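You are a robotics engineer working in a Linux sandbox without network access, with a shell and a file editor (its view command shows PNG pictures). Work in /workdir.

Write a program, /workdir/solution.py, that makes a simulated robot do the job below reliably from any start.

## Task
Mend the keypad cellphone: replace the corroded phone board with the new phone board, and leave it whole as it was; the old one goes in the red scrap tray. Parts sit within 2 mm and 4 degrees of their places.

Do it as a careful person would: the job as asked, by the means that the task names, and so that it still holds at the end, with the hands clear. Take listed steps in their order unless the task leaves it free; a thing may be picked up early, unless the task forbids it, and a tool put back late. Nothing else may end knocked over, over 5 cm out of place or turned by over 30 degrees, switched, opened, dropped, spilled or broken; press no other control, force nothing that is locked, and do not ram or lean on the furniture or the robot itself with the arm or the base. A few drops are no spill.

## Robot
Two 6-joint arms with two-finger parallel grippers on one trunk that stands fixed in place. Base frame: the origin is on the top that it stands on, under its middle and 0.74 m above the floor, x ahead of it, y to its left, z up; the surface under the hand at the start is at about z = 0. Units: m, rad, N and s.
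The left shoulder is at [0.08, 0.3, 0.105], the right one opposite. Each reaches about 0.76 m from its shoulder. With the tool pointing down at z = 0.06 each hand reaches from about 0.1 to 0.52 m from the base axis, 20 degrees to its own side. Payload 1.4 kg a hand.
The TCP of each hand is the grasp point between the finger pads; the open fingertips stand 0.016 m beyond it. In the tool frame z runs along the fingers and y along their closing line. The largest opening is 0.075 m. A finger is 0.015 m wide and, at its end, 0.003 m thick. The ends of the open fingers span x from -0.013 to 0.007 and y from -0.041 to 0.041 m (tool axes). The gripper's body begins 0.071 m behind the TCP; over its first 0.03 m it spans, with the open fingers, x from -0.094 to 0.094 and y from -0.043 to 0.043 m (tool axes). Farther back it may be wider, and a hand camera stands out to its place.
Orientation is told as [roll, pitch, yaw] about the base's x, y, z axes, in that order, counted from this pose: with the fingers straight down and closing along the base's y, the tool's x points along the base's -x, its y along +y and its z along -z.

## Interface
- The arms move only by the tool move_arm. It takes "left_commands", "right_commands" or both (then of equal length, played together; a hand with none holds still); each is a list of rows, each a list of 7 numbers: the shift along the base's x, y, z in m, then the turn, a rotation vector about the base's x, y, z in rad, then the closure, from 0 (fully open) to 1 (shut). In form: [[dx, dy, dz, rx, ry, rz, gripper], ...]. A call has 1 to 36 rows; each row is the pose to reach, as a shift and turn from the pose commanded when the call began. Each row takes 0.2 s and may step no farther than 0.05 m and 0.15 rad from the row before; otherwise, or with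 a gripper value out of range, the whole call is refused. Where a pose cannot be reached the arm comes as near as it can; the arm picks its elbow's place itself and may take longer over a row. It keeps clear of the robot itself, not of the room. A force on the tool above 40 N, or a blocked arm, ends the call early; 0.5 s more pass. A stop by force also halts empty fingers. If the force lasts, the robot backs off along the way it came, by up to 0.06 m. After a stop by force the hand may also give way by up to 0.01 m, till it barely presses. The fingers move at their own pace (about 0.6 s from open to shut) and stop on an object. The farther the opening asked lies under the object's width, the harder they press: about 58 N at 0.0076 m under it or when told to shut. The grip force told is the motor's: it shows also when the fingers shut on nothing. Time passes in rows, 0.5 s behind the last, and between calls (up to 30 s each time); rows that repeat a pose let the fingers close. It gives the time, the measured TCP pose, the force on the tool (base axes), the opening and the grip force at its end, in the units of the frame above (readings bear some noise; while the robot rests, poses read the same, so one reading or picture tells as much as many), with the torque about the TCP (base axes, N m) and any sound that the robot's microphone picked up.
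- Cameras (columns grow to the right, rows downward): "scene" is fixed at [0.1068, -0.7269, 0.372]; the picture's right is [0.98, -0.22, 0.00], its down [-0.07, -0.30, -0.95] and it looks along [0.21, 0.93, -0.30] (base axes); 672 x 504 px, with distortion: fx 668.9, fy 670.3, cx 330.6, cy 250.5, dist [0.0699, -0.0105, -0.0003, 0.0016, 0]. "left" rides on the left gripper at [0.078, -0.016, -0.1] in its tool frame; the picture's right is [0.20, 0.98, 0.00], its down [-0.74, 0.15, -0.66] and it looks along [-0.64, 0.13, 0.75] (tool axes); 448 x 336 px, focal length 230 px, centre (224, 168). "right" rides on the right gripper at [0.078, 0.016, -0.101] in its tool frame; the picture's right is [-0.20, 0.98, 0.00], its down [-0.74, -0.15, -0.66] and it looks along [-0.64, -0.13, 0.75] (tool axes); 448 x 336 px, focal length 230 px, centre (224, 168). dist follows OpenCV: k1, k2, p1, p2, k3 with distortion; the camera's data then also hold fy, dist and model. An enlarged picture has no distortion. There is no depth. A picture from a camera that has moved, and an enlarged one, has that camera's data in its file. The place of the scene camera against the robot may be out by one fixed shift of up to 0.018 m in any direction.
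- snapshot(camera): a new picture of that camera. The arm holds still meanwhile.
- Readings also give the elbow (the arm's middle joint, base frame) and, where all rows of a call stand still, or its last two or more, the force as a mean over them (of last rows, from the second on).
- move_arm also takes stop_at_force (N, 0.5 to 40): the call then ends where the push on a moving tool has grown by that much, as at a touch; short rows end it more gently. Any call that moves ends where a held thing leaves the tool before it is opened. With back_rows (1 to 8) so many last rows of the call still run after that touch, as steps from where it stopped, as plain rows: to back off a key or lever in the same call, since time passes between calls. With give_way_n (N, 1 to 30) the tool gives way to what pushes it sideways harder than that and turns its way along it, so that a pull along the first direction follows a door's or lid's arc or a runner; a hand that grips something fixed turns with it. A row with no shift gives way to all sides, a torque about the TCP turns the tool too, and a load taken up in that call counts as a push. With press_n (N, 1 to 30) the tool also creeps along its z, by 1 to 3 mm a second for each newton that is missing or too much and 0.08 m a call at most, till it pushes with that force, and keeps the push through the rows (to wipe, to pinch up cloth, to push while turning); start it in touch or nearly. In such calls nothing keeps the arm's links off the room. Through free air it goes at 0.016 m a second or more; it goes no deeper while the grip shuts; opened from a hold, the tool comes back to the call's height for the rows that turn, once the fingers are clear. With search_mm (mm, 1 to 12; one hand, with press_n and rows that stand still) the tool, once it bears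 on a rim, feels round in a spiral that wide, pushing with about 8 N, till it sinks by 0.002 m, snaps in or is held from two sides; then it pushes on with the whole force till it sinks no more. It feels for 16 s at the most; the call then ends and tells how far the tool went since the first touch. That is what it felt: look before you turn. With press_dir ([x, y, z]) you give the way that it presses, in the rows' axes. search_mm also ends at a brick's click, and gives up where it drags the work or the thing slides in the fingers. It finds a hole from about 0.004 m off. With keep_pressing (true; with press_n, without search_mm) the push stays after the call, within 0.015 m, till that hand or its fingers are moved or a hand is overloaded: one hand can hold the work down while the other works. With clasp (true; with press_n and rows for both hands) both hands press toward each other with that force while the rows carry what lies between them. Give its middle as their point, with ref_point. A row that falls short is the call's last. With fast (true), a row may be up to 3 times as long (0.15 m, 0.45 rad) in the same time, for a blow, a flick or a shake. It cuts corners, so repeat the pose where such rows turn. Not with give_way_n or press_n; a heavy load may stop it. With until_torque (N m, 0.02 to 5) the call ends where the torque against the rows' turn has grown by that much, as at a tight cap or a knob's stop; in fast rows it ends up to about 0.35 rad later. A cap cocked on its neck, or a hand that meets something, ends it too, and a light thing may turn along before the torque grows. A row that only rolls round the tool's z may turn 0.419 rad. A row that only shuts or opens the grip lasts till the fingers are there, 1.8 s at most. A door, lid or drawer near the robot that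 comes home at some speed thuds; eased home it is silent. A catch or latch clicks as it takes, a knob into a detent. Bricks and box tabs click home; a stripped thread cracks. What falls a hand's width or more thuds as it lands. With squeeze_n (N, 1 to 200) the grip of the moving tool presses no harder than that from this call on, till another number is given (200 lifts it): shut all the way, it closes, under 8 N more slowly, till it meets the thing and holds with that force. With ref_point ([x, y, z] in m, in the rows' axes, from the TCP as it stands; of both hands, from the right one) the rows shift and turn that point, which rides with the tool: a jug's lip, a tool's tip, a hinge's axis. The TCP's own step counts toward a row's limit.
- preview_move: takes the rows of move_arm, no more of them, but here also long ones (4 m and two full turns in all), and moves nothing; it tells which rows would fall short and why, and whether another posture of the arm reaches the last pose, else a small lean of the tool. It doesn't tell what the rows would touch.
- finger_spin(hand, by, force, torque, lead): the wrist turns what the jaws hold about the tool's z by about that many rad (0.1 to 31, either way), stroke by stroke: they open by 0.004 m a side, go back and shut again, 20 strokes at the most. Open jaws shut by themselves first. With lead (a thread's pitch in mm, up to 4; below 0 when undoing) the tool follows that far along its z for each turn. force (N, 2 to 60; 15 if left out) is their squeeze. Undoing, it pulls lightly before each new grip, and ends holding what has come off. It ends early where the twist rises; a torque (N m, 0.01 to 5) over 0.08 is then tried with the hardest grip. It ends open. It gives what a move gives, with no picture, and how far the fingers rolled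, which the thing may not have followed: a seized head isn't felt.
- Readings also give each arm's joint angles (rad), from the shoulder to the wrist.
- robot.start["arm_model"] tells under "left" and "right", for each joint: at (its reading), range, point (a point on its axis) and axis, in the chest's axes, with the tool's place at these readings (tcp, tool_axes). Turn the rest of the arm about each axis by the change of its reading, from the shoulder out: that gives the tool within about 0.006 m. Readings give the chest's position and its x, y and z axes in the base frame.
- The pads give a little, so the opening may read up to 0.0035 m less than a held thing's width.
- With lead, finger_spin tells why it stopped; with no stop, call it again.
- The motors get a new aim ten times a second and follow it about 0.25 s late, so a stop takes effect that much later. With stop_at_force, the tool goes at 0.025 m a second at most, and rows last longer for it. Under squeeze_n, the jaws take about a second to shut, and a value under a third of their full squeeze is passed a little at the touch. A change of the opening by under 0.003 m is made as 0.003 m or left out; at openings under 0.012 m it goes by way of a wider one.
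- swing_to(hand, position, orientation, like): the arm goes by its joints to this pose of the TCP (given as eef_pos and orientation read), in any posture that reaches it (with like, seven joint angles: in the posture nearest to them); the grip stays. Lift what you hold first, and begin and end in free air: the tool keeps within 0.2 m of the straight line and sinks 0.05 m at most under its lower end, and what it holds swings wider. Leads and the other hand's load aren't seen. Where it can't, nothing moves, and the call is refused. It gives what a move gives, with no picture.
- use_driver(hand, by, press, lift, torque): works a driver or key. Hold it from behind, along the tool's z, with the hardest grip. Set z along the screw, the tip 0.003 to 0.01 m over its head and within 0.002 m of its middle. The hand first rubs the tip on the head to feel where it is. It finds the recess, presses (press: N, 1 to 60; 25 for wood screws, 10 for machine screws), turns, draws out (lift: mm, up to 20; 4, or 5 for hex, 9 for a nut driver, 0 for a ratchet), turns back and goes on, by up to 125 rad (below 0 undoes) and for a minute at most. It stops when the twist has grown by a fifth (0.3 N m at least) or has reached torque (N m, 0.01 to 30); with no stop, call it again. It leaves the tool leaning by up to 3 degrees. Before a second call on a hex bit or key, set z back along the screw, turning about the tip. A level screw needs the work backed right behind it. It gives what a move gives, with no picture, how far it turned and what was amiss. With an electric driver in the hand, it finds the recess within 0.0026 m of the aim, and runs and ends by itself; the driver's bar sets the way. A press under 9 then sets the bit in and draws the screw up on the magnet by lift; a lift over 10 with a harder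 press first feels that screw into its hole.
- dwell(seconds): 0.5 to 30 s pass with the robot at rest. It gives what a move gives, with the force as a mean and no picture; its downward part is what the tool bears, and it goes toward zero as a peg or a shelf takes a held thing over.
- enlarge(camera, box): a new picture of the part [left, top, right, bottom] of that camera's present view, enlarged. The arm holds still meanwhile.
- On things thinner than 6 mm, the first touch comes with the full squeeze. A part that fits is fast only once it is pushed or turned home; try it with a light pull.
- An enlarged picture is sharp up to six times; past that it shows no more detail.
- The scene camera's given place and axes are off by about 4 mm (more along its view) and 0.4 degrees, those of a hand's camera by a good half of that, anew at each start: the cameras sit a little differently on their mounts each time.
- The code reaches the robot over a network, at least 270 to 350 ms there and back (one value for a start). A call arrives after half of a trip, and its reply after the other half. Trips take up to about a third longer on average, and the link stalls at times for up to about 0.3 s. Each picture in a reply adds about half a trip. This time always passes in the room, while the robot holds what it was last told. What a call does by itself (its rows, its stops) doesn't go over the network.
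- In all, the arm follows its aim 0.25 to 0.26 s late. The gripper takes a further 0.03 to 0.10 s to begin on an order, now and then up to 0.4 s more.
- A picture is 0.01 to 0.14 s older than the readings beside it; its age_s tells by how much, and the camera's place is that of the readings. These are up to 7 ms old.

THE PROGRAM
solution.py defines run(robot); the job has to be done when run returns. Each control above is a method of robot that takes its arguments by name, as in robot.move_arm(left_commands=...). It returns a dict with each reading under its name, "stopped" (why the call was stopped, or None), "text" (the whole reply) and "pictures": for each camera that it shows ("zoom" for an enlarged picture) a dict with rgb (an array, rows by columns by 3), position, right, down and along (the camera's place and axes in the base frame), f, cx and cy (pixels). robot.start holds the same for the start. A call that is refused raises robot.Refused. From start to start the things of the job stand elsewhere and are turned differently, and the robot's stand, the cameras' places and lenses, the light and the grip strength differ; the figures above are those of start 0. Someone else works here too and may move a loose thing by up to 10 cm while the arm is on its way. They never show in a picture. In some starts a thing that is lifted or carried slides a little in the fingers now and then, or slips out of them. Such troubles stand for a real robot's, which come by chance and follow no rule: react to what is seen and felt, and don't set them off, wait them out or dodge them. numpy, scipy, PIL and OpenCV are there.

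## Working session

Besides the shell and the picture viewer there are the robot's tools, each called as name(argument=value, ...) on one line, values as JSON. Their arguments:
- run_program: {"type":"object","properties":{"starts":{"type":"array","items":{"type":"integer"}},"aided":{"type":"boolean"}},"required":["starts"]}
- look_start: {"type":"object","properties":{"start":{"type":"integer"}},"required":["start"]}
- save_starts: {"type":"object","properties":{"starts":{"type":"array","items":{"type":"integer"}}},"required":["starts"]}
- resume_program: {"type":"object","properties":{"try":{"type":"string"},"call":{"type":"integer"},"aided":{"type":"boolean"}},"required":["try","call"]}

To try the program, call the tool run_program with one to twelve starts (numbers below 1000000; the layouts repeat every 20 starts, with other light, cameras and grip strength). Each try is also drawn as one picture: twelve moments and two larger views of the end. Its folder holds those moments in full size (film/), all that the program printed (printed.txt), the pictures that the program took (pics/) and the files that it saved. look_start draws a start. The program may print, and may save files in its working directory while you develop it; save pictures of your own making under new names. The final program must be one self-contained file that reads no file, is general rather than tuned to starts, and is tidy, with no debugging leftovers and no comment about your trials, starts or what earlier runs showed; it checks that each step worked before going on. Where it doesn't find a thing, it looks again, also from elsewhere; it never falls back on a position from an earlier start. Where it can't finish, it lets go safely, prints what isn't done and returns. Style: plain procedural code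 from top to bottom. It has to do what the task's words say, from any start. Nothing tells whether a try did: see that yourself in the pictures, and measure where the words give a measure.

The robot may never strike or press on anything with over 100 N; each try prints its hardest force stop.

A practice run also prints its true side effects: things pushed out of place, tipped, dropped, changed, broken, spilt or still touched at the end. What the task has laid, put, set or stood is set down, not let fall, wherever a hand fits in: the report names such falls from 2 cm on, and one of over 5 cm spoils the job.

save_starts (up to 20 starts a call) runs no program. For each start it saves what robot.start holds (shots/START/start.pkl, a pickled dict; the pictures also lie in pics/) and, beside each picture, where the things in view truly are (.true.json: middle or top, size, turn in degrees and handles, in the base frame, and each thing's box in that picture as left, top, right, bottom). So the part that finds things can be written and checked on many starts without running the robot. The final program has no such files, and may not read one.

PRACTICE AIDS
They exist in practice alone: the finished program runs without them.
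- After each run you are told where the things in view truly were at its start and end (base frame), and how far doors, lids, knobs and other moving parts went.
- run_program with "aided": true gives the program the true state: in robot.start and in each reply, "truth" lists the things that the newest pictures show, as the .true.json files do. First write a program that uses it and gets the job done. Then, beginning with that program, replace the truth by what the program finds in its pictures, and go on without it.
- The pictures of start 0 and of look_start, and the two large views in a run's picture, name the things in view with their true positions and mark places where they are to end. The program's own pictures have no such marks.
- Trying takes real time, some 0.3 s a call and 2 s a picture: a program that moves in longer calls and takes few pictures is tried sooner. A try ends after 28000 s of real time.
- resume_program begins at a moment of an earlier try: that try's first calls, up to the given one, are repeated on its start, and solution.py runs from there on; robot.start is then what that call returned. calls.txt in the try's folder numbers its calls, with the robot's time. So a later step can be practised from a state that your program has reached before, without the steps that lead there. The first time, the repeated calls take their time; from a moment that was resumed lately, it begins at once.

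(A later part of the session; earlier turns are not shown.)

```bash
cd /workdir && cat src/d_motion.py src/e_finding.py
```

```text
# ---------------------------------------------------------------- the arms

JOINTS = [0, 1, 3, 4, 5, 6]
# For each joint, turning backwards and forwards: how far it trails its command, and the pulse that breaks it loose.
FRICTION = np.array([[7, 33, 18, 19, 18, 14], [7, 21, 14, 18, 18, 14]]) / 1000
KICK = np.array([[15, 46, 31, 30, 30, 22], [15, 32, 24, 30, 30, 22]]) / 1000
JERKINESS = np.array([1.5, 1, 4, 1, 1, 1])
JOINT_SETS = np.array(list(itertools.product((False, True), repeat=6)))[1:]


def make_arm(robot, name):
    model, chest = robot.start['arm_model'][name], np.array(robot.start['chest position'])
    axes = np.array(model['axis'])[JOINTS]
    arm = dict(robot=robot, name=name, zero=np.array(model['at'])[JOINTS], limits=np.array(model['range'])[JOINTS],
               points=np.array(model['point'])[JOINTS] + chest, axes=axes / np.linalg.norm(axes, axis=1)[:, None],
               tool=frame(Rotation.from_matrix(np.array(model['tool_axes']).T).as_matrix(), model['tcp'] + chest),
               skew=np.zeros(4), levelled=False, kicks=KICK.copy(), closure=0.0, part=None)
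    take_reading(arm, robot.start)
    arm['command'], arm['aim'] = arm['read'], arm['joints']
    picture = prepared(robot.start['pictures'][name])
    camera = Rotation.from_matrix(np.column_stack([picture[k] for k in ('right', 'down', 'along')]))
    tool = inverse(frame(camera.as_matrix(), picture['position'])) @ arm['read']
    fingers = match(picture, draw_fingers(arm['opening'])[0], tool, [0.004] * 3 + [0.002] * 3)
    arm['mount'] = inverse(fingers['pose'] if fingers['share'] > 0.4 else tool)
    return arm


def forward(arm, joints):
    """The tool's pose and the arm's Jacobian."""
    pose, axes, points = np.eye(4), [], []
    for axis, point, angle in zip(arm['axes'], arm['points'], joints - arm['zero']):
        axes.append(pose[:3, :3] @ axis)
        points.append(apply(pose, point))
        rotation = turn(axis * angle)
        pose = pose @ frame(rotation, point - rotation @ point)
    pose = pose @ arm['tool']
    return pose, np.vstack([np.cross(axes, pose[:3, 3] - points).T, np.transpose(axes)])


def bearing(arm, pose):
    x, y, _ = pose[:3, 3] - arm['points'][0]
    return np.arctan2(y, x)


def solve(arm, goal, joints=None):
    """The joint angles that come nearest to the goal (a pose as the arm reads it); position goes first."""
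    low, high = arm['limits'][:, 0] + 0.035, arm['limits'][:, 1] - 0.035
    if joints is None:
        joints = np.array([bearing(arm, goal) * arm['axes'][0, 2], 0.4, 1.7, 1.04, 1.57, 0])
        pose, jacobian = forward(arm, joints)
        joints[5] = np.clip(gap(goal, pose)[3:] @ jacobian[3:, 5], low[5], high[5])
    weights = np.array([1, 1, 1, 0.03, 0.03, 0.03])
    for _ in range(40):
        pose, jacobian = forward(arm, joints)
        free = np.ones(6, bool)
        for _ in range(3):
            moving = jacobian * weights[:, None] * free
            step = np.linalg.solve(moving.T @ moving + 1e-7 * np.eye(6), moving.T @ (gap(goal, pose) * weights))
            free &= ~(((joints >= high) & (step > 0)) | ((joints <= low) & (step < 0)))
        joints = np.clip(joints + step / max(1, np.abs(step).max() / 0.3), low, high)
        if np.abs(step).max() < 1e-5:
            break
    return joints


def skew_turn(arm, pose):
    return turn(turn([0, 0, bearing(arm, pose)]) @ arm['skew'][:3])


def tool_pose(arm, read=None):
    """Where the tool truly is: its reading, corrected by the tilt and height error last seen (the skew)."""
    read = arm['read'] if read is None else read
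    return frame(skew_turn(arm, read) @ read[:3, :3], read[:3, 3] + [0, 0, arm['skew'][3]])


def as_read(arm, pose):
    return frame(skew_turn(arm, pose).T @ pose[:3, :3], pose[:3, 3] - [0, 0, arm['skew'][3]])


def reachable(arm, goal, spare=0.01):
    """Whether the joints can bring the tool to the goal, with room to spare round it and in its roll."""
    goal = as_read(arm, raised(goal, spare))
    if min(np.hypot(*goal[:2, 3]) - 0.02, np.hypot(*(goal[:3, 3] - arm['points'][0])[:2])) < 0.08 + 2.4 * spare:
        return False
    joints = solve(arm, goal)
    miss = gap(goal, forward(arm, joints)[0])
    return (np.linalg.norm(miss[:3]) < 0.001 and np.linalg.norm(miss[3:]) < 0.1 - spare
            and abs(joints[5]) < arm['limits'][5, 1] - 0.04 - 3 * spare)


def rows_for(arm, postures):
    return np.array([[*gap(forward(arm, joints)[0], arm['command']), arm['closure']] for joints in postures]).round(4)


def ends_short(reply, rows):
    """Whether the reply names the last of the rows as out of the arm's reach."""
    return bool(re.search(rf'(row|,) {len(rows)} \(row', reply['text']))


def unhindered(arm, goal):
    """Whether the arm stays clear of the robot's own body at the goal, and a little nearer to the shoulder."""
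    nearer = flat(*turn([0, 0, bearing(arm, goal)]) @ [-0.012, 0, -0.004]) @ goal
    above, there = (solve(arm, as_read(arm, pose)) for pose in (raised(goal, 0.07), nearer))
    rows = rows_for(arm, [*np.linspace(arm['aim'], above, 10), there])
    return not ends_short(arm['robot'].preview_move(**{arm['name'] + '_commands': rows.tolist()}), rows)


def take_reading(arm, reply):
    name = arm['name']
    joints = np.array(reply[name + '_joint angles'])[JOINTS]
    pose, jacobian = forward(arm, joints)
    arm['joints'] = joints + np.linalg.pinv(jacobian[:3]) @ (reply[name + '_eef_pos'] - pose[:3, 3])
    arm['read'] = forward(arm, arm['joints'])[0]
    arm['opening'], arm['force'] = reply[name + '_grip_width'], np.array(reply[name + '_wrist_force'])
    arm['snapped'] = any(sound in reply['text'].partition('heard:')[2] for sound in ('snap', 'click'))


def restart(arm):
    """Give the arm a known command again, just above where it stands."""
    pose = raised(arm['read'], 0.004)
    angles = Rotation.from_matrix(pose[:3, :3] @ DOWN).as_euler('xyz').round(4)
    position, like = pose[:3, 3].round(4), np.insert(arm['joints'], 2, 0)
    try:
        take_reading(arm, arm['robot'].swing_to(hand=arm['name'], position=position.tolist(),
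                                                orientation=angles.tolist(), like=like.tolist()))
        arm['command'] = frame(Rotation.from_euler('xyz', angles).as_matrix() @ DOWN, position)
    except arm['robot'].Refused:
        arm['command'] = arm['read']
    arm['aim'] = solve(arm, arm['command'], arm['joints'])


def play(arm, postures, **options):
    """Command one joint posture per row, with rows in between where a step would be too long."""
    path = [arm['aim']]
    for posture in np.clip(postures, arm['limits'][:, 0] + 0.005, arm['limits'][:, 1] - 0.005):
        step = gap(forward(arm, posture)[0], forward(arm, path[-1])[0])
        count = int(max(np.linalg.norm(step[:3]) / 0.044, np.linalg.norm(step[3:]) / 0.13)) + 1
        path += list(np.linspace(path[-1], posture, count + 1)[1:])
    for first in range(1, len(path), 16):
        piece, command = path[first:first + 16], arm['command']
        rows = rows_for(arm, piece)
        reply = arm['robot'].move_arm(**{arm['name'] + '_commands': rows.tolist()}, **options)
        take_reading(arm, reply)
        arm['command'] = frame(turn(rows[-1, 3:6]) @ command[:3, :3], command[:3, 3] + rows[-1, :3])
        arm['aim'] = piece[-1]
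        if reply['stopped'] or ends_short(reply, rows):
            restart(arm)
            raise Setback(f"the {arm['name']} arm was stopped ({reply['stopped'] or 'out of reach'})")
        if arm['part'] and arm['opening'] < arm['part']['width'] - 0.01:
            raise Setback(f"the {arm['part']['name']} slipped out of the fingers")


def lead_for(change):
    """How far the command has to run ahead of joints that are to turn by this much."""
    return np.where(change > 0, FRICTION[1], FRICTION[0]) * np.clip(change / 0.006, -1, 1)


def travel(arm, goal, step=0.03):
    """Move along a straight line that bends round the shoulder, each joint led by its friction."""
    start, end = arm['joints'], solve(arm, as_read(arm, goal))
    a, b = forward(arm, start)[0][:3, 3], forward(arm, end)[0][:3, 3]
    least = min(0.22, *(np.linalg.norm((point - arm['points'][0])[:2]) for point in (a, b)))
    count = int(max(np.linalg.norm(b - a) / step, np.abs(end - start).max() / (4 * step))) + 1
    joints, postures = start, []
    for k in range(1, count + 1):
        rough, point = start + (end - start) * k / count, a + (b - a) * k / count
        out = (point - arm['points'][0]) * [1, 1, 0]
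        point = point + out * max(0, least / np.linalg.norm(out) - 1)
        posture = solve(arm, frame(forward(arm, rough)[0][:3, :3], point), rough)
        lead = lead_for((posture - joints) * count)
        postures += [joints + 0.8 * lead] * (k == 1) + [posture + lead]
        joints = posture
    play(arm, postures + [joints + lead, joints + 0.3 * lead])


def settle(arm, goal, tolerance=0.0005, tries=10, about=np.zeros(3), learn=True):
    """Work off the last millimetres, at a point given in tool axes, by pulses on a few joints at a time."""
    goal = as_read(arm, goal)
    rotation = forward(arm, solve(arm, goal))[0][:3, :3]
    goal = frame(rotation, apply(goal, about) - rotation @ about)
    weights = np.array([1, 1, 0.5, 0.02, 0.02, 0.05])
    for _ in range(tries):
        joints, lever = arm['joints'], arm['read'][:3, :3] @ about
        both = np.c_[forward(arm, joints)[1], gap(goal, arm['read'])]
        both[:3] += np.cross(both[3:].T, lever).T
        jacobian, error = both[:, :6] * weights[:, None], both[:, 6] * weights
        if np.linalg.norm(error * [1, 1, 1, 0.5, 0.5, 1]) < tolerance:
            return
        if np.linalg.norm(error) > 0.03:
            raise Setback(f"the {arm['name']} arm does not follow")
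        steps = np.array([np.linalg.pinv(jacobian * chosen) @ error * chosen for chosen in JOINT_SETS])
        left_over = ((error - steps @ jacobian.T) ** 2).sum(1)
        scatter = (JOINT_SETS * JERKINESS * (0.0008 + 0.2 * np.abs(steps))) ** 2 @ (jacobian ** 2).sum(0)
        step = steps[np.argmin(left_over + scatter)]
        step *= min(1, 0.02 / np.abs(step).max())
        way, entry = np.sign(step), ((step > 0).astype(int), np.arange(6))
        play(arm, [joints + way * arm['kicks'][entry] + 1.7 * step] + [joints + step / 2] * 2)
        if learn:
            gone = (arm['joints'] - joints) * way
            change = np.clip(0.6 * (0.85 * np.abs(step) - gone), -0.004, 0.004) + 0.0015 * (gone < 0.0007)
            arm['kicks'][entry] += np.abs(way) * change
            arm['kicks'] = np.clip(arm['kicks'], 0.5 * KICK, 1.5 * KICK)


def lift(arm, z):
    """Rise straight up till the tool is at least that high."""
    for extra in (0, 0.003, 0.006):
        if tool_pose(arm)[2, 3] < z - 0.004:
            travel(arm, at_height(tool_pose(arm), z + extra), step=0.012)


def closure_for(opening):
    return float(np.clip(1 - opening / 0.075, 0, 1))


def take_picture(arm, points=None, margin=12):
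    """A picture of the arm's camera, enlarged round the points if there are any."""
    if points is None:
        picture = arm['robot'].snapshot(camera=arm['name'])['pictures'][arm['name']]
    else:
        whole = arm['robot'].start['pictures'][arm['name']]
        size = np.array(whole['rgb'].shape[1::-1], float)
        pixels = np.clip(project(whole, apply(inverse(tool_pose(arm) @ arm['mount']), points)), 0, size)
        low, high = np.maximum(pixels.min(0) - margin, 0), np.minimum(pixels.max(0) + margin, size)
        span = size * max(0.25, *((high - low) / size))
        corner = np.clip((low + high - span) / 2, 0, size - span)
        picture = arm['robot'].enlarge(camera=arm['name'], box=[*corner.tolist(), *(corner + span).tolist()])
        picture = picture['pictures']['zoom']
    picture = prepared(picture)
    for piece in draw_fingers(arm['opening'])[1]:
        picture = screened(picture, apply(inverse(arm['mount']), piece))
    return dict(picture, arm=arm, read=arm['read'])


def camera_of(picture):
    return tool_pose(picture['arm'], picture['read']) @ picture['arm']['mount']


# ---------------------------------------------------------------- finding things

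CLEAR = 0.09                                              # height of the empty tool between places
ROUGH = [0.008, 0.008, 0.012, 0.06, 0.06, 0.08]           # spreads of shift and turn round an expected pose
FINE = [0.003, 0.003, 0.003, 0.02, 0.02, 0.02]
LEVEL = [0.002, 0.002, 0.0015, 0.006, 0.006, 0.006]


def side_pose(arm, angle, roll, radius=0.28, z=0.145):
    """A high pose on a circle round the shoulder; the angles (degrees) count outwards on the arm's own side."""
    side = np.sign(arm['points'][0, 1])
    angle, roll = side * np.radians([angle, roll])
    x, y, _ = arm['points'][0] + radius * turn([0, 0, angle])[:, 0]
    return flat(x, y, z, angle + roll) @ frame(DOWN)


def call_up(job, arm):
    """Make the arm ready to move off, with the other one out of its way."""
    for other in job['arms']:
        rest = side_pose(other, 65, -30, 0.25, 0.13)
        if other is not arm and np.linalg.norm(gap(rest, tool_pose(other))[:3]) > 0.03:
            lift(other, CLEAR)
            travel(other, rest, step=0.04)
    if arm and not arm['part']:
        lift(arm, CLEAR)


def model_of(job, thing):
    """The thing's drawing. Parts that lie loose in the phone only hide edges of it; its cover belongs to it."""
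    if thing is not job['phone']:
        return thing['model']
    inside = [part for part in job['parts'] if part['seated']]
    edges = [moved(part['model'], part['seat'])['edges'] for part in inside if part is job['cover']]
    solids = [solid for part in inside for solid in moved(part['model'], part['seat'])['solids']]
    return drawing([thing['model']['edges'], *edges], thing['model']['solids'] + solids)


def pose_of(job, thing):
    return job['phone']['pose'] @ thing['seat'] if thing['seated'] else thing['pose']


def corners(thing, pose):
    x, y, z = thing['size']
    return apply(pose, list(itertools.product((-x, x), (-y, y), (0, z))))


def over(thing, pose):
    """Whether the pose lies within the thing's outline."""
    return thing['pose'] is not None and (np.abs(offset(pose, thing['pose'])[:2]) < thing['size'][:2]).all()


def ground_under(job, thing, pose):
    """The height at which a thing would rest at this place."""
    if 'seat' not in thing:
        return 0.0
    return thing['seat'][2, 3] if over(job['phone'], pose) else 0.004 if over(job['tray'], pose) else 0.0


def measure(picture, model, pose, spread):
    return match(picture, model, inverse(camera_of(picture)) @ pose, spread)


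def is_corroded(picture, seen):
    """Whether the battery bay of the board at this pose (in camera axes) is stained."""
    points = apply(seen, np.array(list(itertools.product(range(-4, 34, 2), range(-11, 12, 2), [6.2]))) * MM)
    stained = sample(colours(picture)['tinted'].astype(np.float32), project(picture, points)[None])[0]
    return stained[in_view(picture, points)].sum() > 0.15 * in_view(picture, points).sum()


def convincing(picture, thing, fit):
    pose = camera_of(picture) @ fit['pose']
    return (fit['share'] > 0.68 and fit['score'] > 40 and pose[2, 2] > 0.85 and -0.03 < pose[2, 3] < 0.05
            and ('corroded' not in thing or thing['corroded'] == is_corroded(picture, fit['pose'])))


def spot(job, picture, thing, expected=None):
    """The best fit of the thing near the expected pose or anywhere else in the picture, or None."""
    camera, likely, nearby = camera_of(picture), [], []
    if expected is not None:
        likely.append(expected)
        nearby = [expected @ flat(x, y) for x in (-0.025, 0, 0.025) for y in (-0.025, 0, 0.025) if x or y]
    for peak in colour_peaks(picture, camera, thing):
        peak[:3, 3] += (camera[:3, 3] - peak[:3, 3]) * ground_under(job, thing, peak) / camera[2, 3]
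        likely += [peak, peak @ thing['turned']]
    for guesses in (likely, nearby):
        fits = [measure(picture, model_of(job, thing), guess, ROUGH) for guess in guesses]
        fits = [fit for fit in fits if convincing(picture, thing, fit)]
        if fits:
            return max(fits, key=lambda fit: fit['score'])
    return None


def scan(job, arm, view, things):
    """Take a picture from the view and note for each thing the best sight of it so far."""
    call_up(job, arm)
    arm['closure'] = 0.0
    travel(arm, view, step=0.04)
    picture = take_picture(arm)
    job['views'].append(picture)
    for thing in things:
        fit = spot(job, picture, thing, thing['last'])
        if fit and (thing['pose'] is None or fit['score'] > thing['score']):
            thing.update(pose=camera_of(picture) @ fit['pose'], score=fit['score'])


def find(job, thing):
    """Look for a thing whose place is not known, first round where it was last."""
    arms = [job['hand']] if thing is job['phone'] and job['hand'] else job['arms']
    views = [(arm, side_pose(arm, angle, roll, radius)) for arm in arms for angle in range(-60, 76, 22)
             for roll, radius in ((-90, 0.28), (90, 0.28), (0, 0.3))]
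    near = (0.3, 0) if thing['last'] is None else thing['last'][:2, 3]
    for arm, view in sorted(views, key=lambda view: np.linalg.norm(apply(view[1], [-0.01, 0, 0])[:2] - near)):
        if thing['pose'] is None:
            scan(job, arm, view, [thing])
    if thing['pose'] is None:
        raise Setback(f"the {thing['name']} is nowhere to be seen")


def lost(thing, why):
    thing['last'], thing['pose'] = thing['pose'], None
    return Setback(f"the {thing['name']} {why}")


def level(picture, seen, z):
    """Learn the arm's skew from a thing that lies flat at height z."""
    arm, read = picture['arm'], picture['read']
    axis = np.cross((read @ arm['mount'] @ seen)[:3, 2], [0, 0, 1])
    arm['skew'] = np.r_[turn([0, 0, -bearing(arm, read)]) @ axis, 0]
    arm['skew'][3] = z - (camera_of(picture) @ seen)[2, 3]
    arm['levelled'] = True


def look(job, arm, thing, closely):
    """Measure a thing with the empty hand's camera; a part that sits in the phone is measured with the phone."""
    phone = job['phone']
    thing = phone if thing['seated'] else thing
    model = model_of(job, thing)
    picture = take_picture(arm, apply(thing['pose'], model['edges'][:, :3]) if closely else None)
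    fit = measure(picture, model, thing['pose'], FINE) if closely else spot(job, picture, thing, thing['pose'])
    if not fit or not convincing(picture, thing, fit):
        raise lost(thing, 'is not where it was')
    pose = camera_of(picture) @ fit['pose']
    z = ground_under(job, thing, pose)
    lies_flat = pose[2, 2] > np.cos(0.07) and abs(pose[2, 3] - z) < 0.012 or not arm['levelled']
    if thing is phone or lies_flat and not over(phone, pose):
        level(picture, fit['pose'], z)
    thing['pose'] = camera_of(picture) @ fit['pose']
    if thing is phone:
        arm['phone_skew'] = arm['skew'].copy()


def look_in_hand(arm, points=np.zeros((0, 3))):
    """Measure how the held part sits in the fingers. Returns the picture, with the part masked out."""
    part = arm['part']
    picture = take_picture(arm, np.vstack([corners(part, tool_pose(arm) @ arm['grip']), points]))
    expected = inverse(arm['mount']) @ arm['first_grip']
    fit = refine(picture, part['model'], expected, expected, [0.002, 0.0002, 0.0004, 0.004, 0.006, 0.004])
    slid = match(picture, part['model'], expected, [0.008, 0.0004, 0.005, 0.008, 0.12, 0.008])
    if slid['score'] > fit['score'] + 25 and slid['share'] > 0.55:
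        fit, arm['first_grip'] = slid, arm['mount'] @ slid['pose']
    if fit['share'] > 0.55:
        arm['grip'] = arm['mount'] @ fit['pose']
    return screened(picture, corners(part, fit['pose']))


def locate_seat(job, picture, part, spread):
    """The part's seat, measured on what it rests in: the board for the battery, else the phone."""
    phone, board = job['phone'], job['new']
    model = moved(board['model'], board['seat']) if part is job['battery'] else model_of(job, phone)
    fit = measure(picture, model, flattened(phone['pose'], phone['pose'][2, 3]), spread)
    if fit['share'] < 0.55:
        raise Setback(f"the seat of the {part['name']} is not seen well")
    phone['pose'] = camera_of(picture) @ fit['pose']
    return phone['pose'] @ part['seat']


def phone_outline(job):
    return apply(job['phone']['pose'], job['phone']['model']['edges'][:, :3])


def seating_error(job, arm, part):
    """The offset from its seat of a part that was let go there."""
    picture = take_picture(arm, phone_outline(job))
    fit = measure(picture, part['model'], part['pose'], [0.003, 0.003, 0.002, 0.04, 0.04, 0.04])
    if not convincing(picture, part, fit):
        raise Setback(f"the {part['name']} is not seen in the phone")
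    part['pose'] = camera_of(picture) @ fit['pose']
    return offset(part['pose'], locate_seat(job, screened(picture, corners(part, fit['pose'])), part, LEVEL))
```

```bash
cd /workdir && cat src/f_handling.py dev/tail.py dev/build.sh
```

```text
# ---------------------------------------------------------------- handling the parts

CARRY = 0.055                                             # height of a carried part's underside
CELL, WEST = 0.005, 0.7                                   # the map of the table: cell size and how far it runs in y


def free_room(job):
    """For each cell of the table ahead, by x and y, the distance to whatever is not bare table."""
    x, y = np.meshgrid(np.arange(0, 0.65, CELL), np.arange(-WEST, WEST, CELL), indexing='ij')
    ground, free, seen = np.stack([x, y, 0 * x], -1), np.zeros(x.shape, bool), np.zeros(x.shape, bool)
    for picture in job['views']:
        camera = camera_of(picture)
        points = apply(inverse(camera), ground)
        shown = in_view(picture, points) & (np.linalg.norm(points, axis=2) < 1.7 * camera[2, 3])
        free |= shown & (sample(colours(picture)['bare'].astype(np.float32), project(picture, points)) > 0.5)
        seen |= shown
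    unseen = cv2.morphologyEx((~seen).astype(np.uint8), cv2.MORPH_OPEN, np.ones((7, 7)))
    free = cv2.morphologyEx((free | ~seen & (unseen == 0)).astype(np.uint8), cv2.MORPH_CLOSE, np.ones((2, 2)))
    for thing in [job['phone'], job['tray'], *job['parts']]:
        if thing['pose'] is not None:
            cells = (corners(thing, thing['pose'])[:, 1::-1] + [WEST, 0]) / CELL
            cv2.fillConvexPoly(free, cv2.convexHull(cells.round().astype(np.int32)), 0)
    return cv2.distanceTransform(np.pad(free, 1), cv2.DIST_L2, 5)[1:-1, 1:-1] * CELL


def free_spot(job, arm, takers):
    """A roomy place where the held part can be laid and taken up again by one of the takers (arm and hold).

    Places near the phone are liked best, on the taker's side and not behind the phone.
    """
    length, width, _ = arm['part']['size']
    grid = np.meshgrid(np.arange(0.12, 0.5, 0.02), np.arange(-0.5, 0.55, 0.02), np.radians(np.arange(-180, 180, 30)))
    x, y, yaw = (values.reshape(-1, 1) for values in grid)
    along = np.linspace(width - length, length - width, 5)
    cells = np.stack([y + WEST + along * np.sin(yaw), x + along * np.cos(yaw)], -1) / CELL
    room = sample(free_room(job), cells).min(1, keepdims=True) - width
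    phone, side = job['phone']['pose'], np.sign(takers[0][0]['points'][0, 1])
    cost = np.hypot(x - phone[0, 3], y - phone[1, 3]) - 0.7 * side * y + 10 * np.maximum(x - phone[0, 3], 0)
    cost -= 8 * np.minimum(room, 0.055) + 0.02 * np.cos(yaw - yaw_of(phone))
    for k in np.argsort(cost[:, 0]):
        place = flat(x[k, 0], y[k, 0], 0, yaw[k, 0])
        if room[k, 0] > 0.025 and any(reachable(taker, place @ hold, 0.05) for taker, hold in takers):
            if reachable(arm, place @ inverse(arm['grip']), 0.05):
                return place
    raise Setback(f"there is no free place for the {arm['part']['name']}")


def tray_spot(job, arm, hold):
    """A place on the tray's floor where the arm can lay the board that it has in this hold, or None."""
    floor = flattened(job['tray']['pose'], 0.004)
    yaws = (0, np.pi) if (floor @ hold)[:3, 0] @ tool_pose(arm)[:3, 0] > 0 else (np.pi, 0)
    for x, y, yaw in itertools.product((0, -0.012, 0.012), (0, -0.008, 0.008), yaws):
        place = floor @ flat(x, y, 0, yaw)
        if reachable(arm, place @ hold, 0.03):
            return place
    return None


def hover(job, arm, part, hold):
    """Bring the empty hand to where its camera has the whole part in view, and look at it."""
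    call_up(job, arm)
    arm['closure'] = closure_for(part['width'] + 0.014)
    pose = pose_of(job, part)
    if over(job['phone'], pose):
        arm['skew'] = arm.get('phone_skew', arm['skew']).copy()
    travel(arm, flattened(pose, 0) @ at_height(hold, CLEAR) @ flat(0.02, 0))
    look(job, arm, part, closely=False)


def close_on(job, arm, part, hold, pose):
    """Centre the open fingers on the part at this pose, and shut them."""
    part['misses'] += 1
    settle(arm, pose @ hold, 0.0007, 12)
    if (np.abs(offset(tool_pose(arm) @ inverse(hold), pose)[:3]) > [0.005, 0.003, 0.0025]).any():
        raise Setback(f"the fingers do not get round the {part['name']}")
    arm['closure'] = 1.0
    play(arm, [arm['aim']] * 7, squeeze_n=part['squeeze'])
    if abs(arm['opening'] - part['width'] + 0.001) > 0.003:
        part.update(pose=pose, seated=False)
        raise Setback(f"the {part['name']} is not gripped well")
    x, _, z, _, pitch, _ = offset(pose_of(job, part), tool_pose(arm) @ inverse(hold))
    grip = inverse(hold) @ twist([x, 0, z, 0, pitch, 0])
    arm.update(part=part, hold=hold, grip=grip, first_grip=grip)
    part.update(seated=False, pose=None, misses=0)


def let_go(job, arm):
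    """Open the fingers and note where the part should now lie."""
    part, arm['part'] = arm['part'], None
    pose = tool_pose(arm) @ arm['grip']
    part['pose'] = flattened(pose, ground_under(job, part, pose))
    arm['closure'] = closure_for(part['width'] + 0.014)
    play(arm, [arm['joints']] * 5)


def pick(job, arm, part, hold):
    """Grip the part, pull it loose and raise it to carrying height."""
    before = pose_of(job, part)
    hover(job, arm, part, hold)
    change = offset(pose_of(job, part), before)
    if np.linalg.norm(change[:2]) > 0.04 or abs(change[5]) > 0.4:
        raise Setback(f"the {part['name']} lies elsewhere")
    for height, step in ((0.02, 0.012), (0.002, 0.005)):
        travel(arm, pose_of(job, part) @ raised(hold, height), step=step)
        settle(arm, pose_of(job, part) @ raised(hold, height - 0.001), 0.0012, 6)
        look(job, arm, part, closely=True)
    close_on(job, arm, part, hold, pose_of(job, part))
    start, joints = tool_pose(arm), arm['joints']
    for height in np.arange(0.006, 0.11, 0.007):
        posture = solve(arm, as_read(arm, raised(start, height)))
        play(arm, [posture + lead_for(posture - joints)])
        if tool_pose(arm)[2, 3] > start[2, 3] + 0.016:
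            break
    else:
        raise Setback(f"the {part['name']} does not come loose")
    lift(arm, CARRY + hold[2, 3])


def lay(job, arm, place):
    """Carry the held part to a place, set it down and check that it lies there."""
    part = arm['part']
    lift(arm, CARRY + arm['hold'][2, 3])
    travel(arm, at_height(place, CARRY) @ inverse(arm['grip']))
    look_in_hand(arm)
    travel(arm, raised(place, 0.012) @ inverse(arm['grip']), step=0.008)
    settle(arm, raised(place, 0.012) @ inverse(arm['grip']), 0.0015, 3)
    travel(arm, raised(place, -0.007) @ inverse(arm['grip']), step=0.004)
    let_go(job, arm)
    hover(job, arm, part, arm['hold'])


def sits_well(arm):
    x, _, z, _, pitch, _ = offset(arm['hold'] @ arm['grip'], np.eye(4))
    return abs(x) < 0.012 and -0.005 < z < 0.0025 and abs(pitch) < 0.09


def choose_hold(job, part, takers):
    """An arm and a hold for a loose part: a taker if one can reach it, but not one that has missed it twice."""
    arms = sorted(job['arms'], key=lambda arm: arm is not takers[0][0])
    choices = takers + [(arm, hold) for arm in arms for hold in part['holds'] if not among(takers, arm, hold)]
    able = []
    for arm, hold in choices:
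        if len(able) <= part['misses'] // 2 and reachable(arm, part['pose'] @ hold):
            call_up(job, arm)
            able += [(arm, hold)] * unhindered(arm, part['pose'] @ hold)
    if not able:
        raise lost(part, 'lies out of reach')
    return able[-1]


def among(takers, arm, hold):
    return any(arm is taker and hold is grip for taker, grip in takers)


def take(job, part, takers):
    """Get the part into one of the takers, laying it down and gripping it anew where need be."""
    for _ in range(3):
        arm = next((arm for arm in job['arms'] if arm['part'] is part), None)
        if part['seated']:
            arm = job['hand']
            pick(job, arm, part, part['holds'][0])
        elif arm is None:
            find(job, part)
            arm, hold = choose_hold(job, part, takers)
            pick(job, arm, part, hold)
        if sits_well(arm) and among(takers, arm, arm['hold']):
            return arm
        lay(job, arm, free_spot(job, arm, takers))
    raise Setback(f"the {part['name']} cannot be gripped the right way")


def put_down(job):
    """Leave whatever is in a hand on the table."""
    for arm in job['arms']:
        if arm['part']:
            lay(job, arm, free_spot(job, arm, [(arm, arm['hold'])]))


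def lies_aside(job, part):
    return part['pose'] is not None and not over(job['phone'], part['pose']) and part['pose'][2, 3] < 0.008


def lay_aside(job, part):
    """Take a part off the phone and lay it on the table, ready to be taken up again."""
    takers = [(job['hand'], part['holds'][0])]
    arm = take(job, part, takers)
    lay(job, arm, free_spot(job, arm, takers))
    if not lies_aside(job, part):
        raise Setback(f"the {part['name']} does not lie on the table")


def scrap(job, part):
    """Take a part off the phone and set it into the tray, by way of the table if only the other arm gets there."""
    tray = job['tray']
    if tray['pose'] is None:
        put_down(job)
        find(job, tray)
    arms = sorted(job['arms'], key=lambda arm: arm is not job['hand'])
    takers = [(arm, hold) for arm in arms for hold in part['holds'][:2] if tray_spot(job, arm, hold) is not None]
    if not takers:
        raise lost(tray, 'stands out of reach')
    arm = take(job, part, takers)
    place = tray_spot(job, arm, arm['hold'])
    if place is not None:
        travel(arm, at_height(place, CARRY) @ inverse(arm['grip']))
        picture = look_in_hand(arm, apply(tray['pose'], np.c_[box(0.15, 0.12), np.zeros(4)]))
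        fit = spot(job, picture, tray, flattened(tray['pose'], 0))
        if not fit:
            raise lost(tray, 'is not where it was')
        tray['pose'] = camera_of(picture) @ fit['pose']
        place = tray_spot(job, arm, arm['hold'])
    if place is None:
        raise Setback('the scrap tray stands elsewhere')
    lay(job, arm, place)
    look(job, arm, tray, closely=False)
    inside = apply(inverse(flattened(tray['pose'], 0)), corners(part, part['pose']))
    if (np.abs(inside).max(0) > tray['size'] + 0.003).any():
        raise Setback(f"the {part['name']} does not lie in the tray")


def lower_in(job, arm, part):
    """Line the held part up over its seat by sight, and lower it."""
    seat = job['phone']['pose'] @ part['seat']
    lift(arm, CARRY + arm['hold'][2, 3])
    travel(arm, at_height(seat, CARRY) @ inverse(arm['grip']))
    seat = locate_seat(job, look_in_hand(arm, phone_outline(job)), part, [0.008, 0.008, 0.004, 0.008, 0.008, 0.03])
    travel(arm, raised(seat, part['rim'] + 0.008) @ inverse(arm['grip']), step=0.008)
    for height in (0.008, 0.003, 0.0015, 0.0015, 0.0015, 0.0015):
        goal = raised(seat, part['rim'] + height) @ inverse(arm['grip'])
        settle(arm, goal, 0.001 if height > 0.004 else 0.0004, about=arm['grip'][:3, 3])
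        seat = locate_seat(job, look_in_hand(arm, phone_outline(job)), part, LEVEL)
        if not sits_well(arm):
            raise Setback(f"the {part['name']} has slid in the fingers")
        x, y, _, _, _, yaw = offset(tool_pose(arm) @ arm['grip'], seat)
        if height < 0.002 and max(abs(x), abs(y) + abs(yaw) * part['size'][0]) < 0.0007:
            break
    held = frame((tool_pose(arm) @ arm['grip'])[:3, :3], seat[:3, 3])
    for share in (0.6, 0.0):
        goal = raised(held, share * part['rim']) @ inverse(arm['grip'])
        settle(arm, goal, 0.0005, 4, arm['grip'][:3, 3], learn=False)


def nudge(job, arm, part, error):
    """Grip a part that is caught on the rim of its seat and shift it to where it drops in."""
    x, _, z, _, pitch, _ = error
    length, hold = part['size'][0], part['holds'][0]
    caught = abs(pitch) * 2 * length > 0.5 * part['rim']
    beyond = np.sign(pitch) * max(0.0004, 0.002 + x * np.sign(pitch)) * caught
    close_on(job, arm, part, hold, flattened(part['pose'], part['pose'][2, 3]))
    goal = job['phone']['pose'] @ part['seat'] @ twist([beyond, 0, z, 0, pitch, 0]) @ inverse(arm['grip'])
    settle(arm, goal, 0.0004, 6, arm['grip'][:3, 3], learn=False)


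def fit_in(job, part):
    """Put a part into the phone and check that it sits there."""
    arm = take(job, part, [(job['hand'], part['holds'][0])])
    arm['skew'] = arm['phone_skew'].copy()
    lower_in(job, arm, part)
    length, width, _ = part['size']
    for nudges in range(4):
        let_go(job, arm)
        error = x, y, z, roll, pitch, yaw = seating_error(job, arm, part)
        aside = max(abs(x), abs(y) + abs(yaw) * length)
        if aside < 0.002 and z + abs(roll) * width + abs(pitch) * length < part['proud']:
            part.update(seated=True, pose=None)
            return
        if nudges == 3 or aside > 0.006:
            raise Setback(f"the {part['name']} does not sit right")
        nudge(job, arm, part, error)


def snap_shut(job, cover):
    """Press on the cover with the shut fingertips till it snaps home."""
    arm = job['hand']
    hover(job, arm, cover, cover['holds'][0])
    for x in (0.005, -0.03, 0.04):
        touch = pose_of(job, cover) @ flat(x, 0, 0.03) @ frame(DOWN)
        arm['closure'] = 1.0
        travel(arm, raised(touch, 0.012), step=0.012)
        settle(arm, raised(touch, 0.008), 0.001, 4)
        for depth in np.arange(0.004, 0.1, 0.007):
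            play(arm, [solve(arm, as_read(arm, raised(touch, -depth)))] * 2)
            snapped = arm['snapped']
            if snapped or arm['force'][2] > 33:
                break
        travel(arm, raised(touch, 0.015), step=0.012)
        if snapped:
            return
    raise Setback('the cover does not snap home')


def recover(job):
    """After a setback: note a dropped part, open empty fingers, get both hands up and find the phone again."""
    for arm in job['arms']:
        if arm['part'] and arm['opening'] < arm['part']['width'] - 0.01:
            let_go(job, arm)
        elif not arm['part'] and arm['closure'] == 1.0 and arm['opening'] > 0.01:
            arm['closure'] = closure_for(arm['opening'] + 0.012)
            play(arm, [arm['joints']] * 5)
        lift(arm, CARRY + arm['hold'][2, 3] if arm['part'] else CLEAR)
        restart(arm)
    if job['hand']:
        find(job, job['phone'])


# ---------------------------------------------------------------- the job

def survey(job, phone):
    """Find the phone, the new board and the tray, and choose the hand that works on the phone."""
    board = job['new']
    wanted = [phone, board, job['tray']]
    for arm in job['arms']:
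        for angle in (-58, -37, -16, 5, 26, 47):
            if angle < 10 or board['pose'] is None or arm['points'][0, 1] * board['pose'][1, 3] > 0:
                scan(job, arm, side_pose(arm, angle, -90), wanted)
    for thing in wanted:
        find(job, thing)
    grip = flattened(phone['pose'], 0) @ board['seat'] @ board['holds'][0]
    able = [arm for arm in job['arms'] if reachable(arm, grip)]
    if not able:
        raise lost(phone, 'lies out of reach')
    job['hand'] = min(able, key=lambda arm: np.linalg.norm(grip[:3, 3] - arm['points'][0]))


def withdraw(job, _):
    recover(job)
    put_down(job)
    call_up(job, None)


def attempt(job, step, thing):
    """Run a step till it works; returns whether it did."""
    for count in range(8):
        try:
            if count:
                recover(job)
            step(job, thing)
            return True
        except (Setback, job['robot'].Refused) as why:
            print(f'Setback: {why}.')
    return False


def run(robot):
    job = make_things()
    job.update(robot=robot, arms=[make_arm(robot, name) for name in ('left', 'right')], views=[], hand=None,
               parts=[job[name] for name in ('old', 'new', 'battery', 'cover')])
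    for arm in job['arms']:
        restart(arm)
    steps = [('find the things', survey, 'phone'),
             ('take the cover off', lay_aside, 'cover'),
             ('take the battery out', lay_aside, 'battery'),
             ('put the corroded board in the scrap tray', scrap, 'old'),
             ('put the new board in', fit_in, 'new'),
             ('put the battery in', fit_in, 'battery'),
             ('put the cover on', fit_in, 'cover'),
             ('press the cover home', snap_shut, 'cover')]
    while steps and attempt(job, steps[0][1], job[steps[0][2]]):
        print('Done:', steps.pop(0)[0])
    attempt(job, withdraw, None)
    if steps:
        print('Not done:', '; '.join(step[0] for step in steps))


# ================================================================ DEV TAIL
import pickle, sys, time, traceback
np.set_printoptions(precision=1, suppress=True, linewidth=220)
_LOG = []; _S = dict(calls=0, t=0, pic=0, last=None, quiet=0)
def _mm(v): return np.round(np.asarray(v) * 1000, 1)
_print = print
def _p(*a):
    with open('dev.txt', 'a') as f: _print(f"[{_S['calls']} {_S['t']:.0f}s]", *a, file=f)
def print(*a):
    _p('>>>', *a)
    if not a[0].startswith('Done'): _print(_S['calls'], *[str(x)[:110] for x in a])
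class _Robot:
    def __init__(s, r): s.r = r; s.start = r.start; s.Refused = r.Refused
    def __getattr__(s, n):
        def call(**kw):
            _S['calls'] += 1; r = getattr(s.r, n)(**kw); _S['t'] = r.get('t', _S['t'])
            extra = [l for l in r['text'].split('\n') if l and not l.startswith(('t:', 'left_', 'right_', 'chest', 'left joints', 'right joints', 'stops so far', 'stopped'))]
            if n == 'preview_move': _p('  preview', r['text'][:150])
            if n == 'move_arm' and (extra or r['stopped']): _p('!!', r['stopped'], extra)
            if r.get('truth') and n in ('snapshot', 'enlarge'):
                t = r['truth']; t = t['things'] if isinstance(t, dict) else t
                for x in t:
                    if 'centre' in x:
                        key = (x['centre'], x['yaw'], x['tilt']); old = _S.get(x['name'])
                        if old != key: _LOG.append(('truth', _S['calls'], x))
                        _S[x['name']] = key
            return r
        return call
def _draw(p, m, T, im=None):
    k = 2
    if im is None:
        im = cv2.resize(p['rgb'][:, :, ::-1], None, fx=k, fy=k, interpolation=cv2.INTER_CUBIC); im = np.clip(255 * (im / 255.) ** (1 / 1.4), 0, 255).astype(np.uint8)
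    e = visible_edges(p, m, T)
    if len(e) > 1:
        u, n = edge_pixels(p, e, T); pos, st = edge_candidates(p, u, n, e[:, 6], 2); good = ((np.abs(pos) < 1) & (st > .05)).any(1)
        for q, g in zip((u + .5) * k - .5, good): cv2.circle(im, tuple((q * 16).astype(int)), 14, (0, 255, 0) if g else (0, 0, 255), -1, cv2.LINE_AA, 4)
    return im
def _wrap(name, after):
    f = globals()[name]
    def g(*a, **k):
        r = f(*a, **k); after(r, *a, **k); return r
    globals()[name] = g
def _picture(r, arm, *a, **k):
    r['n'] = _S['calls']; _S['im'] = None
    _LOG.append(('pic', r['n'], arm['name'], dict(f=r['f'], cx=r['cx'], cy=r['cy'], read=r['read'], mount=arm['mount'], opening=arm['opening'], skew=arm['skew'].copy(), grip=arm.get('grip'), part=arm['part'] and arm['part']['name'], png=cv2.imencode('.png', r['rgb'])[1])))
_wrap('take_picture', _picture)
def _match(r, p, m, T, spread, say=True):
    if 'n' not in p or _S['quiet']: return
    _LOG.append(('fit', p['n'], len(m['edges']), T, list(spread), r))
    _S['im'] = _draw(p, m, r['pose'], _S['im']); cv2.imwrite(f"fit_{p['n']:03d}.jpg", _S['im'])
    if say: _p(f"    fit{len(m['edges'])} share {r['share']:.2f} n {r['count']} score {r['score']:.0f} d", _mm(offset(r['pose'], T)))
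_wrap('match', _match)
_spot = spot
def spot(job, p, thing, e=None):
    _S['quiet'] = 1; r = _spot(job, p, thing, e); _S['quiet'] = 0
    if r: _match(r, p, model_of(job, thing), r['pose'], ROUGH, False)
    elif e is not None: _p('    no spot', thing['name']); cv2.imwrite(f"fit_{p['n']:03d}.jpg", p['rgb'][:, :, ::-1])
    if r: W = camera_of(p) @ r['pose']; _p(f"    spot {thing['name']} share {r['share']:.2f} score {r['score']:.0f} at", _mm(W[:3, 3]), round(np.degrees(yaw_of(W))), 'tilt', round(np.arccos(min(1, W[2, 2])), 3))
    return r
_wrap('look', lambda r, job, arm, thing, closely: _p('  look', arm['name'], thing['name'], _mm(pose_of(job, thing)[:3, 3]), round(np.degrees(yaw_of(pose_of(job, thing))), 1), 'skew', _mm(arm['skew'][[0, 1, 3]])))
_wrap('look_in_hand', lambda r, arm, *a: _p('  in hand', _mm(offset(arm['hold'] @ arm['grip'], np.eye(4))), 'w', arm['opening']))
_wrap('locate_seat', lambda r, job, p, part, s: p['arm']['part'] and _p('  error', _mm(offset(tool_pose(p['arm']) @ p['arm']['grip'], r)), 'F', p['arm']['force']))
_wrap('nudge', lambda r, job, arm, part, e: _p('NUDGED'))
_cor = is_corroded
def is_corroded(picture, seen):
    points = apply(seen, np.array(list(itertools.product(range(-4, 34, 2), range(-11, 12, 2), [6.2]))) * MM); v = in_view(picture, points)
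    _LOG.append(('stain', picture.get('n'), sample(colours(picture)['tinted'].astype(np.float32), project(picture, points)[None])[0][v].sum() / max(1, v.sum()), v.sum())); return _cor(picture, seen)
_wrap('pick', lambda r, job, arm, part, hold: _p('PICKED', arm['name'], part['name'], 'hold', [h is hold for h in part['holds']].index(True), _mm(offset(hold @ arm['grip'], np.eye(4))), arm['opening']))
_wrap('free_spot', lambda r, job, arm, t: _p('  free spot', _mm(r[:2, 3]), round(np.degrees(yaw_of(r)))))
_wrap('seating_error', lambda r, job, arm, part: _p('SEATING', part['name'], _mm(r)))
_let_go = let_go
def let_go(job, arm):
    P = tool_pose(arm) @ arm['grip']
    _p('  let go', arm['part']['name'], _mm(offset(P, job['phone']['pose'] @ arm['part']['seat'])) if over(job['phone'], P) else _mm(P[:3, 3]), 'F', arm['force']); _let_go(job, arm)
_settle = settle
def settle(arm, goal, tolerance=0.0005, tries=10, about=np.zeros(3), learn=True):
    e = lambda: _mm(apply(tool_pose(arm), about) - apply(goal, about))
    _S['trace'] = [e()]; _S['e'] = e
    try: _settle(arm, goal, tolerance, tries, about, learn)
    finally: _S['e'] = None
    _p('      settle', ' '.join('%.1f' % np.linalg.norm(v) for v in _S['trace']), _S['trace'][-1], _mm(gap(goal, tool_pose(arm))[3:]))
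_play = play
def play(arm, postures, **k):
    a = arm['joints']; _play(arm, postures, **k)
    _LOG.append(('play', _S['calls'], arm['name'], a, np.array(postures), arm['joints'], arm['force'], tool_pose(arm), bool(_S.get('e'))))
    if _S.get('e'): _S['trace'].append(_S['e']()); _LOG.append(('kick', _S['calls'], arm['name'], a, postures[0], postures[-1], arm['joints'], arm['kicks'].copy()))
    if np.linalg.norm(arm['force']) > 13: _p('    force', arm['force'], 'at', _mm(tool_pose(arm)[:3, 3]), 'lead', _mm(gap(arm['command'], arm['read'])))
_run = run
def run(robot):
    t = time.time()
    try: _run(_Robot(robot))
    finally: pickle.dump(_LOG, open('log.pkl', 'wb')); _p('cpu', round(time.process_time()), 'real', round(time.time() - t))
cd /workdir/src; cat a_geometry.py b_things.py c_vision.py d_motion.py e_finding.py f_handling.py > ../solution.py
if [ "$1" != final ]; then cat ../dev/tail.py >> ../solution.py; fi
python -m py_compile ../solution.py && wc -l ../solution.py
```

```bash
cd /workdir && sh dev/build.sh && ls runs | tail -5
```

```text
1288 ../solution.py
022_start26
022_start30
023_start22
024_start30
025_start27
```

run_program(starts=[22,27,30,31,33,36], aided=true)

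```text
start 22: the program ran to its end; ended at 616 s after 345 calls; force stops 0; side effects: none; picture: runs/026_start22/film.png
truly, at the start (base frame, m): new phone board middle [0.318, 0.179, 0.007], turned -8.0 degrees; blue back cover middle [0.375, -0.02, 0.028], turned -90.0 degrees; scrap top [0.388, -0.221, 0.004], turned -99.0 degrees; red scrap tray middle [0.388, -0.221, 0.013], turned -99.0 degrees; leaflet middle [0.608, -0.164, 0.133], turned -93.0 degrees
truly, at the end (base frame, m): blue back cover middle [0.375, -0.02, 0.028], turned -90.0 degrees; corroded phone board middle [0.386, -0.21, 0.011], turned -98.0 degrees; scrap top [0.388, -0.221, 0.004], turned -99.0 degrees; red scrap tray middle [0.388, -0.221, 0.013], turned -99.0 degrees
117 Setback: the corroded board is not where it was.

start 27: the program ran to its end; ended at 616 s after 341 calls; force stops 0; side effects: none; picture: runs/026_start27/film.png
truly, at the start (base frame, m): new phone board middle [0.164, 0.22, 0.007], turned 3.0 degrees; blue back cover middle [0.325, 0.18, 0.028], turned -90.0 degrees; scrap top [0.363, -0.11, 0.004], turned -70.0 degrees; red scrap tray middle [0.363, -0.11, 0.013], turned -70.0 degrees; leaflet middle [0.572, 0.105, 0.133], turned -90.0 degrees
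truly, at the end (base frame, m): blue back cover middle [0.325, 0.18, 0.028], turned -90.0 degrees; corroded phone board middle [0.362, -0.112, 0.011], turned -69.0 degrees; scrap top [0.363, -0.11, 0.004], turned -70.0 degrees
96 Setback: the scrap tray stands elsewhere.
229 Setback: the left arm was stopped (stopped in row 6 (left hand): the held thing left the tool; the commanded p

start 30: the program ran to its end; ended at 755 s after 411 calls; force stops 0; side effects: none; picture: runs/026_start30/film.png
truly, at the start (base frame, m): new phone board middle [0.192, 0.173, 0.007], turned 102.0 degrees; blue back cover middle [0.375, -0.02, 0.028], turned -90.0 degrees; scrap top [0.444, -0.309, 0.004], turned -97.0 degrees; red scrap tray middle [0.444, -0.309, 0.013], turned -97.0 degrees; leaflet middle [0.56, 0.076, 0.133], turned -102.0 degrees
truly, at the end (base frame, m): blue back cover middle [0.375, -0.02, 0.028], turned -90.0 degrees; corroded phone board middle [0.451, -0.32, 0.011], turned -97.0 degrees; scrap top [0.444, -0.309, 0.004], turned -97.0 degrees; red scrap tray middle [0.444, -0.309, 0.013], turned -97.0 degrees

start 31: the program ran to its end; ended at 518 s after 293 calls; force stops 0; side effects: none; picture: runs/026_start31/film.png
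truly, at the start (base frame, m): new phone board middle [0.242, 0.236, 0.007], turned 6.0 degrees; blue back cover middle [0.375, 0.08, 0.028], turned -90.0 degrees; scrap top [0.292, -0.183, 0.004], turned -113.0 degrees; red scrap tray middle [0.292, -0.183, 0.013], turned -113.0 degrees; leaflet middle [0.592, 0.136, 0.133], turned -94.0 degrees
truly, at the end (base frame, m): blue back cover middle [0.375, 0.08, 0.028], turned -90.0 degrees; corroded phone board middle [0.294, -0.184, 0.011], turned -112.0 degrees; scrap top [0.292, -0.183, 0.004], turned -113.0 degrees; red scrap tray middle [0.292, -0.183, 0.013], turned -113.0 degrees

start 33: the program ran to its end; ended at 657 s after 368 calls; force stops 0; side effects: none; picture: runs/026_start33/film.png
truly, at the start (base frame, m): new phone board middle [0.238, 0.209, 0.007], turned 74.0 degrees; blue back cover middle [0.325, 0.13, 0.028], turned -90.0 degrees; scrap top [0.317, -0.068, 0.004], turned -101.0 degrees; leaflet middle [0.522, 0.084, 0.133], turned -89.0 degrees; red scrap tray middle [0.317, -0.068, 0.013], turned -101.0 degrees
truly, at the end (base frame, m): blue back cover middle [0.325, 0.13, 0.028], turned -90.0 degrees; corroded phone board middle [0.317, -0.067, 0.011], turned -101.0 degrees; scrap top [0.318, -0.068, 0.004], turned -101.0 degrees
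111 Setback: the corroded board does not lie in the tray.
168 Setback: the left arm was stopped (stopped in row 16 (left hand): the held thing left the tool; the commanded 
175 Setback: the new board is not where it was.
197 Setback: the left arm was stopped (stopped in row 16 (left hand): the held thing left the tool; the commanded 
258 Setback: the left arm was stopped (stopped in row 16 (left hand): the held thing left the tool; the commanded 
265 Setback: the battery lies elsewhere.

start 36: the program ran to its end; ended at 443 s after 251 calls; force stops 0; side effects: none; picture: runs/026_start36/film.png
truly, at the start (base frame, m): new phone board middle [0.374, 0.34, 0.007], turned -58.0 degrees; blue back cover middle [0.375, 0.13, 0.028], turned -90.0 degrees; scrap top [0.328, -0.111, 0.004], turned -124.0 degrees; leaflet middle [0.582, 0.183, 0.133], turned -97.0 degrees; red scrap tray middle [0.328, -0.111, 0.013], turned -124.0 degrees
truly, at the end (base frame, m): blue back cover middle [0.375, 0.13, 0.028], turned -90.0 degrees; corroded phone board middle [0.326, -0.112, 0.011], turned -124.0 degrees; scrap top [0.328, -0.111, 0.004], turned -124.0 degrees
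```

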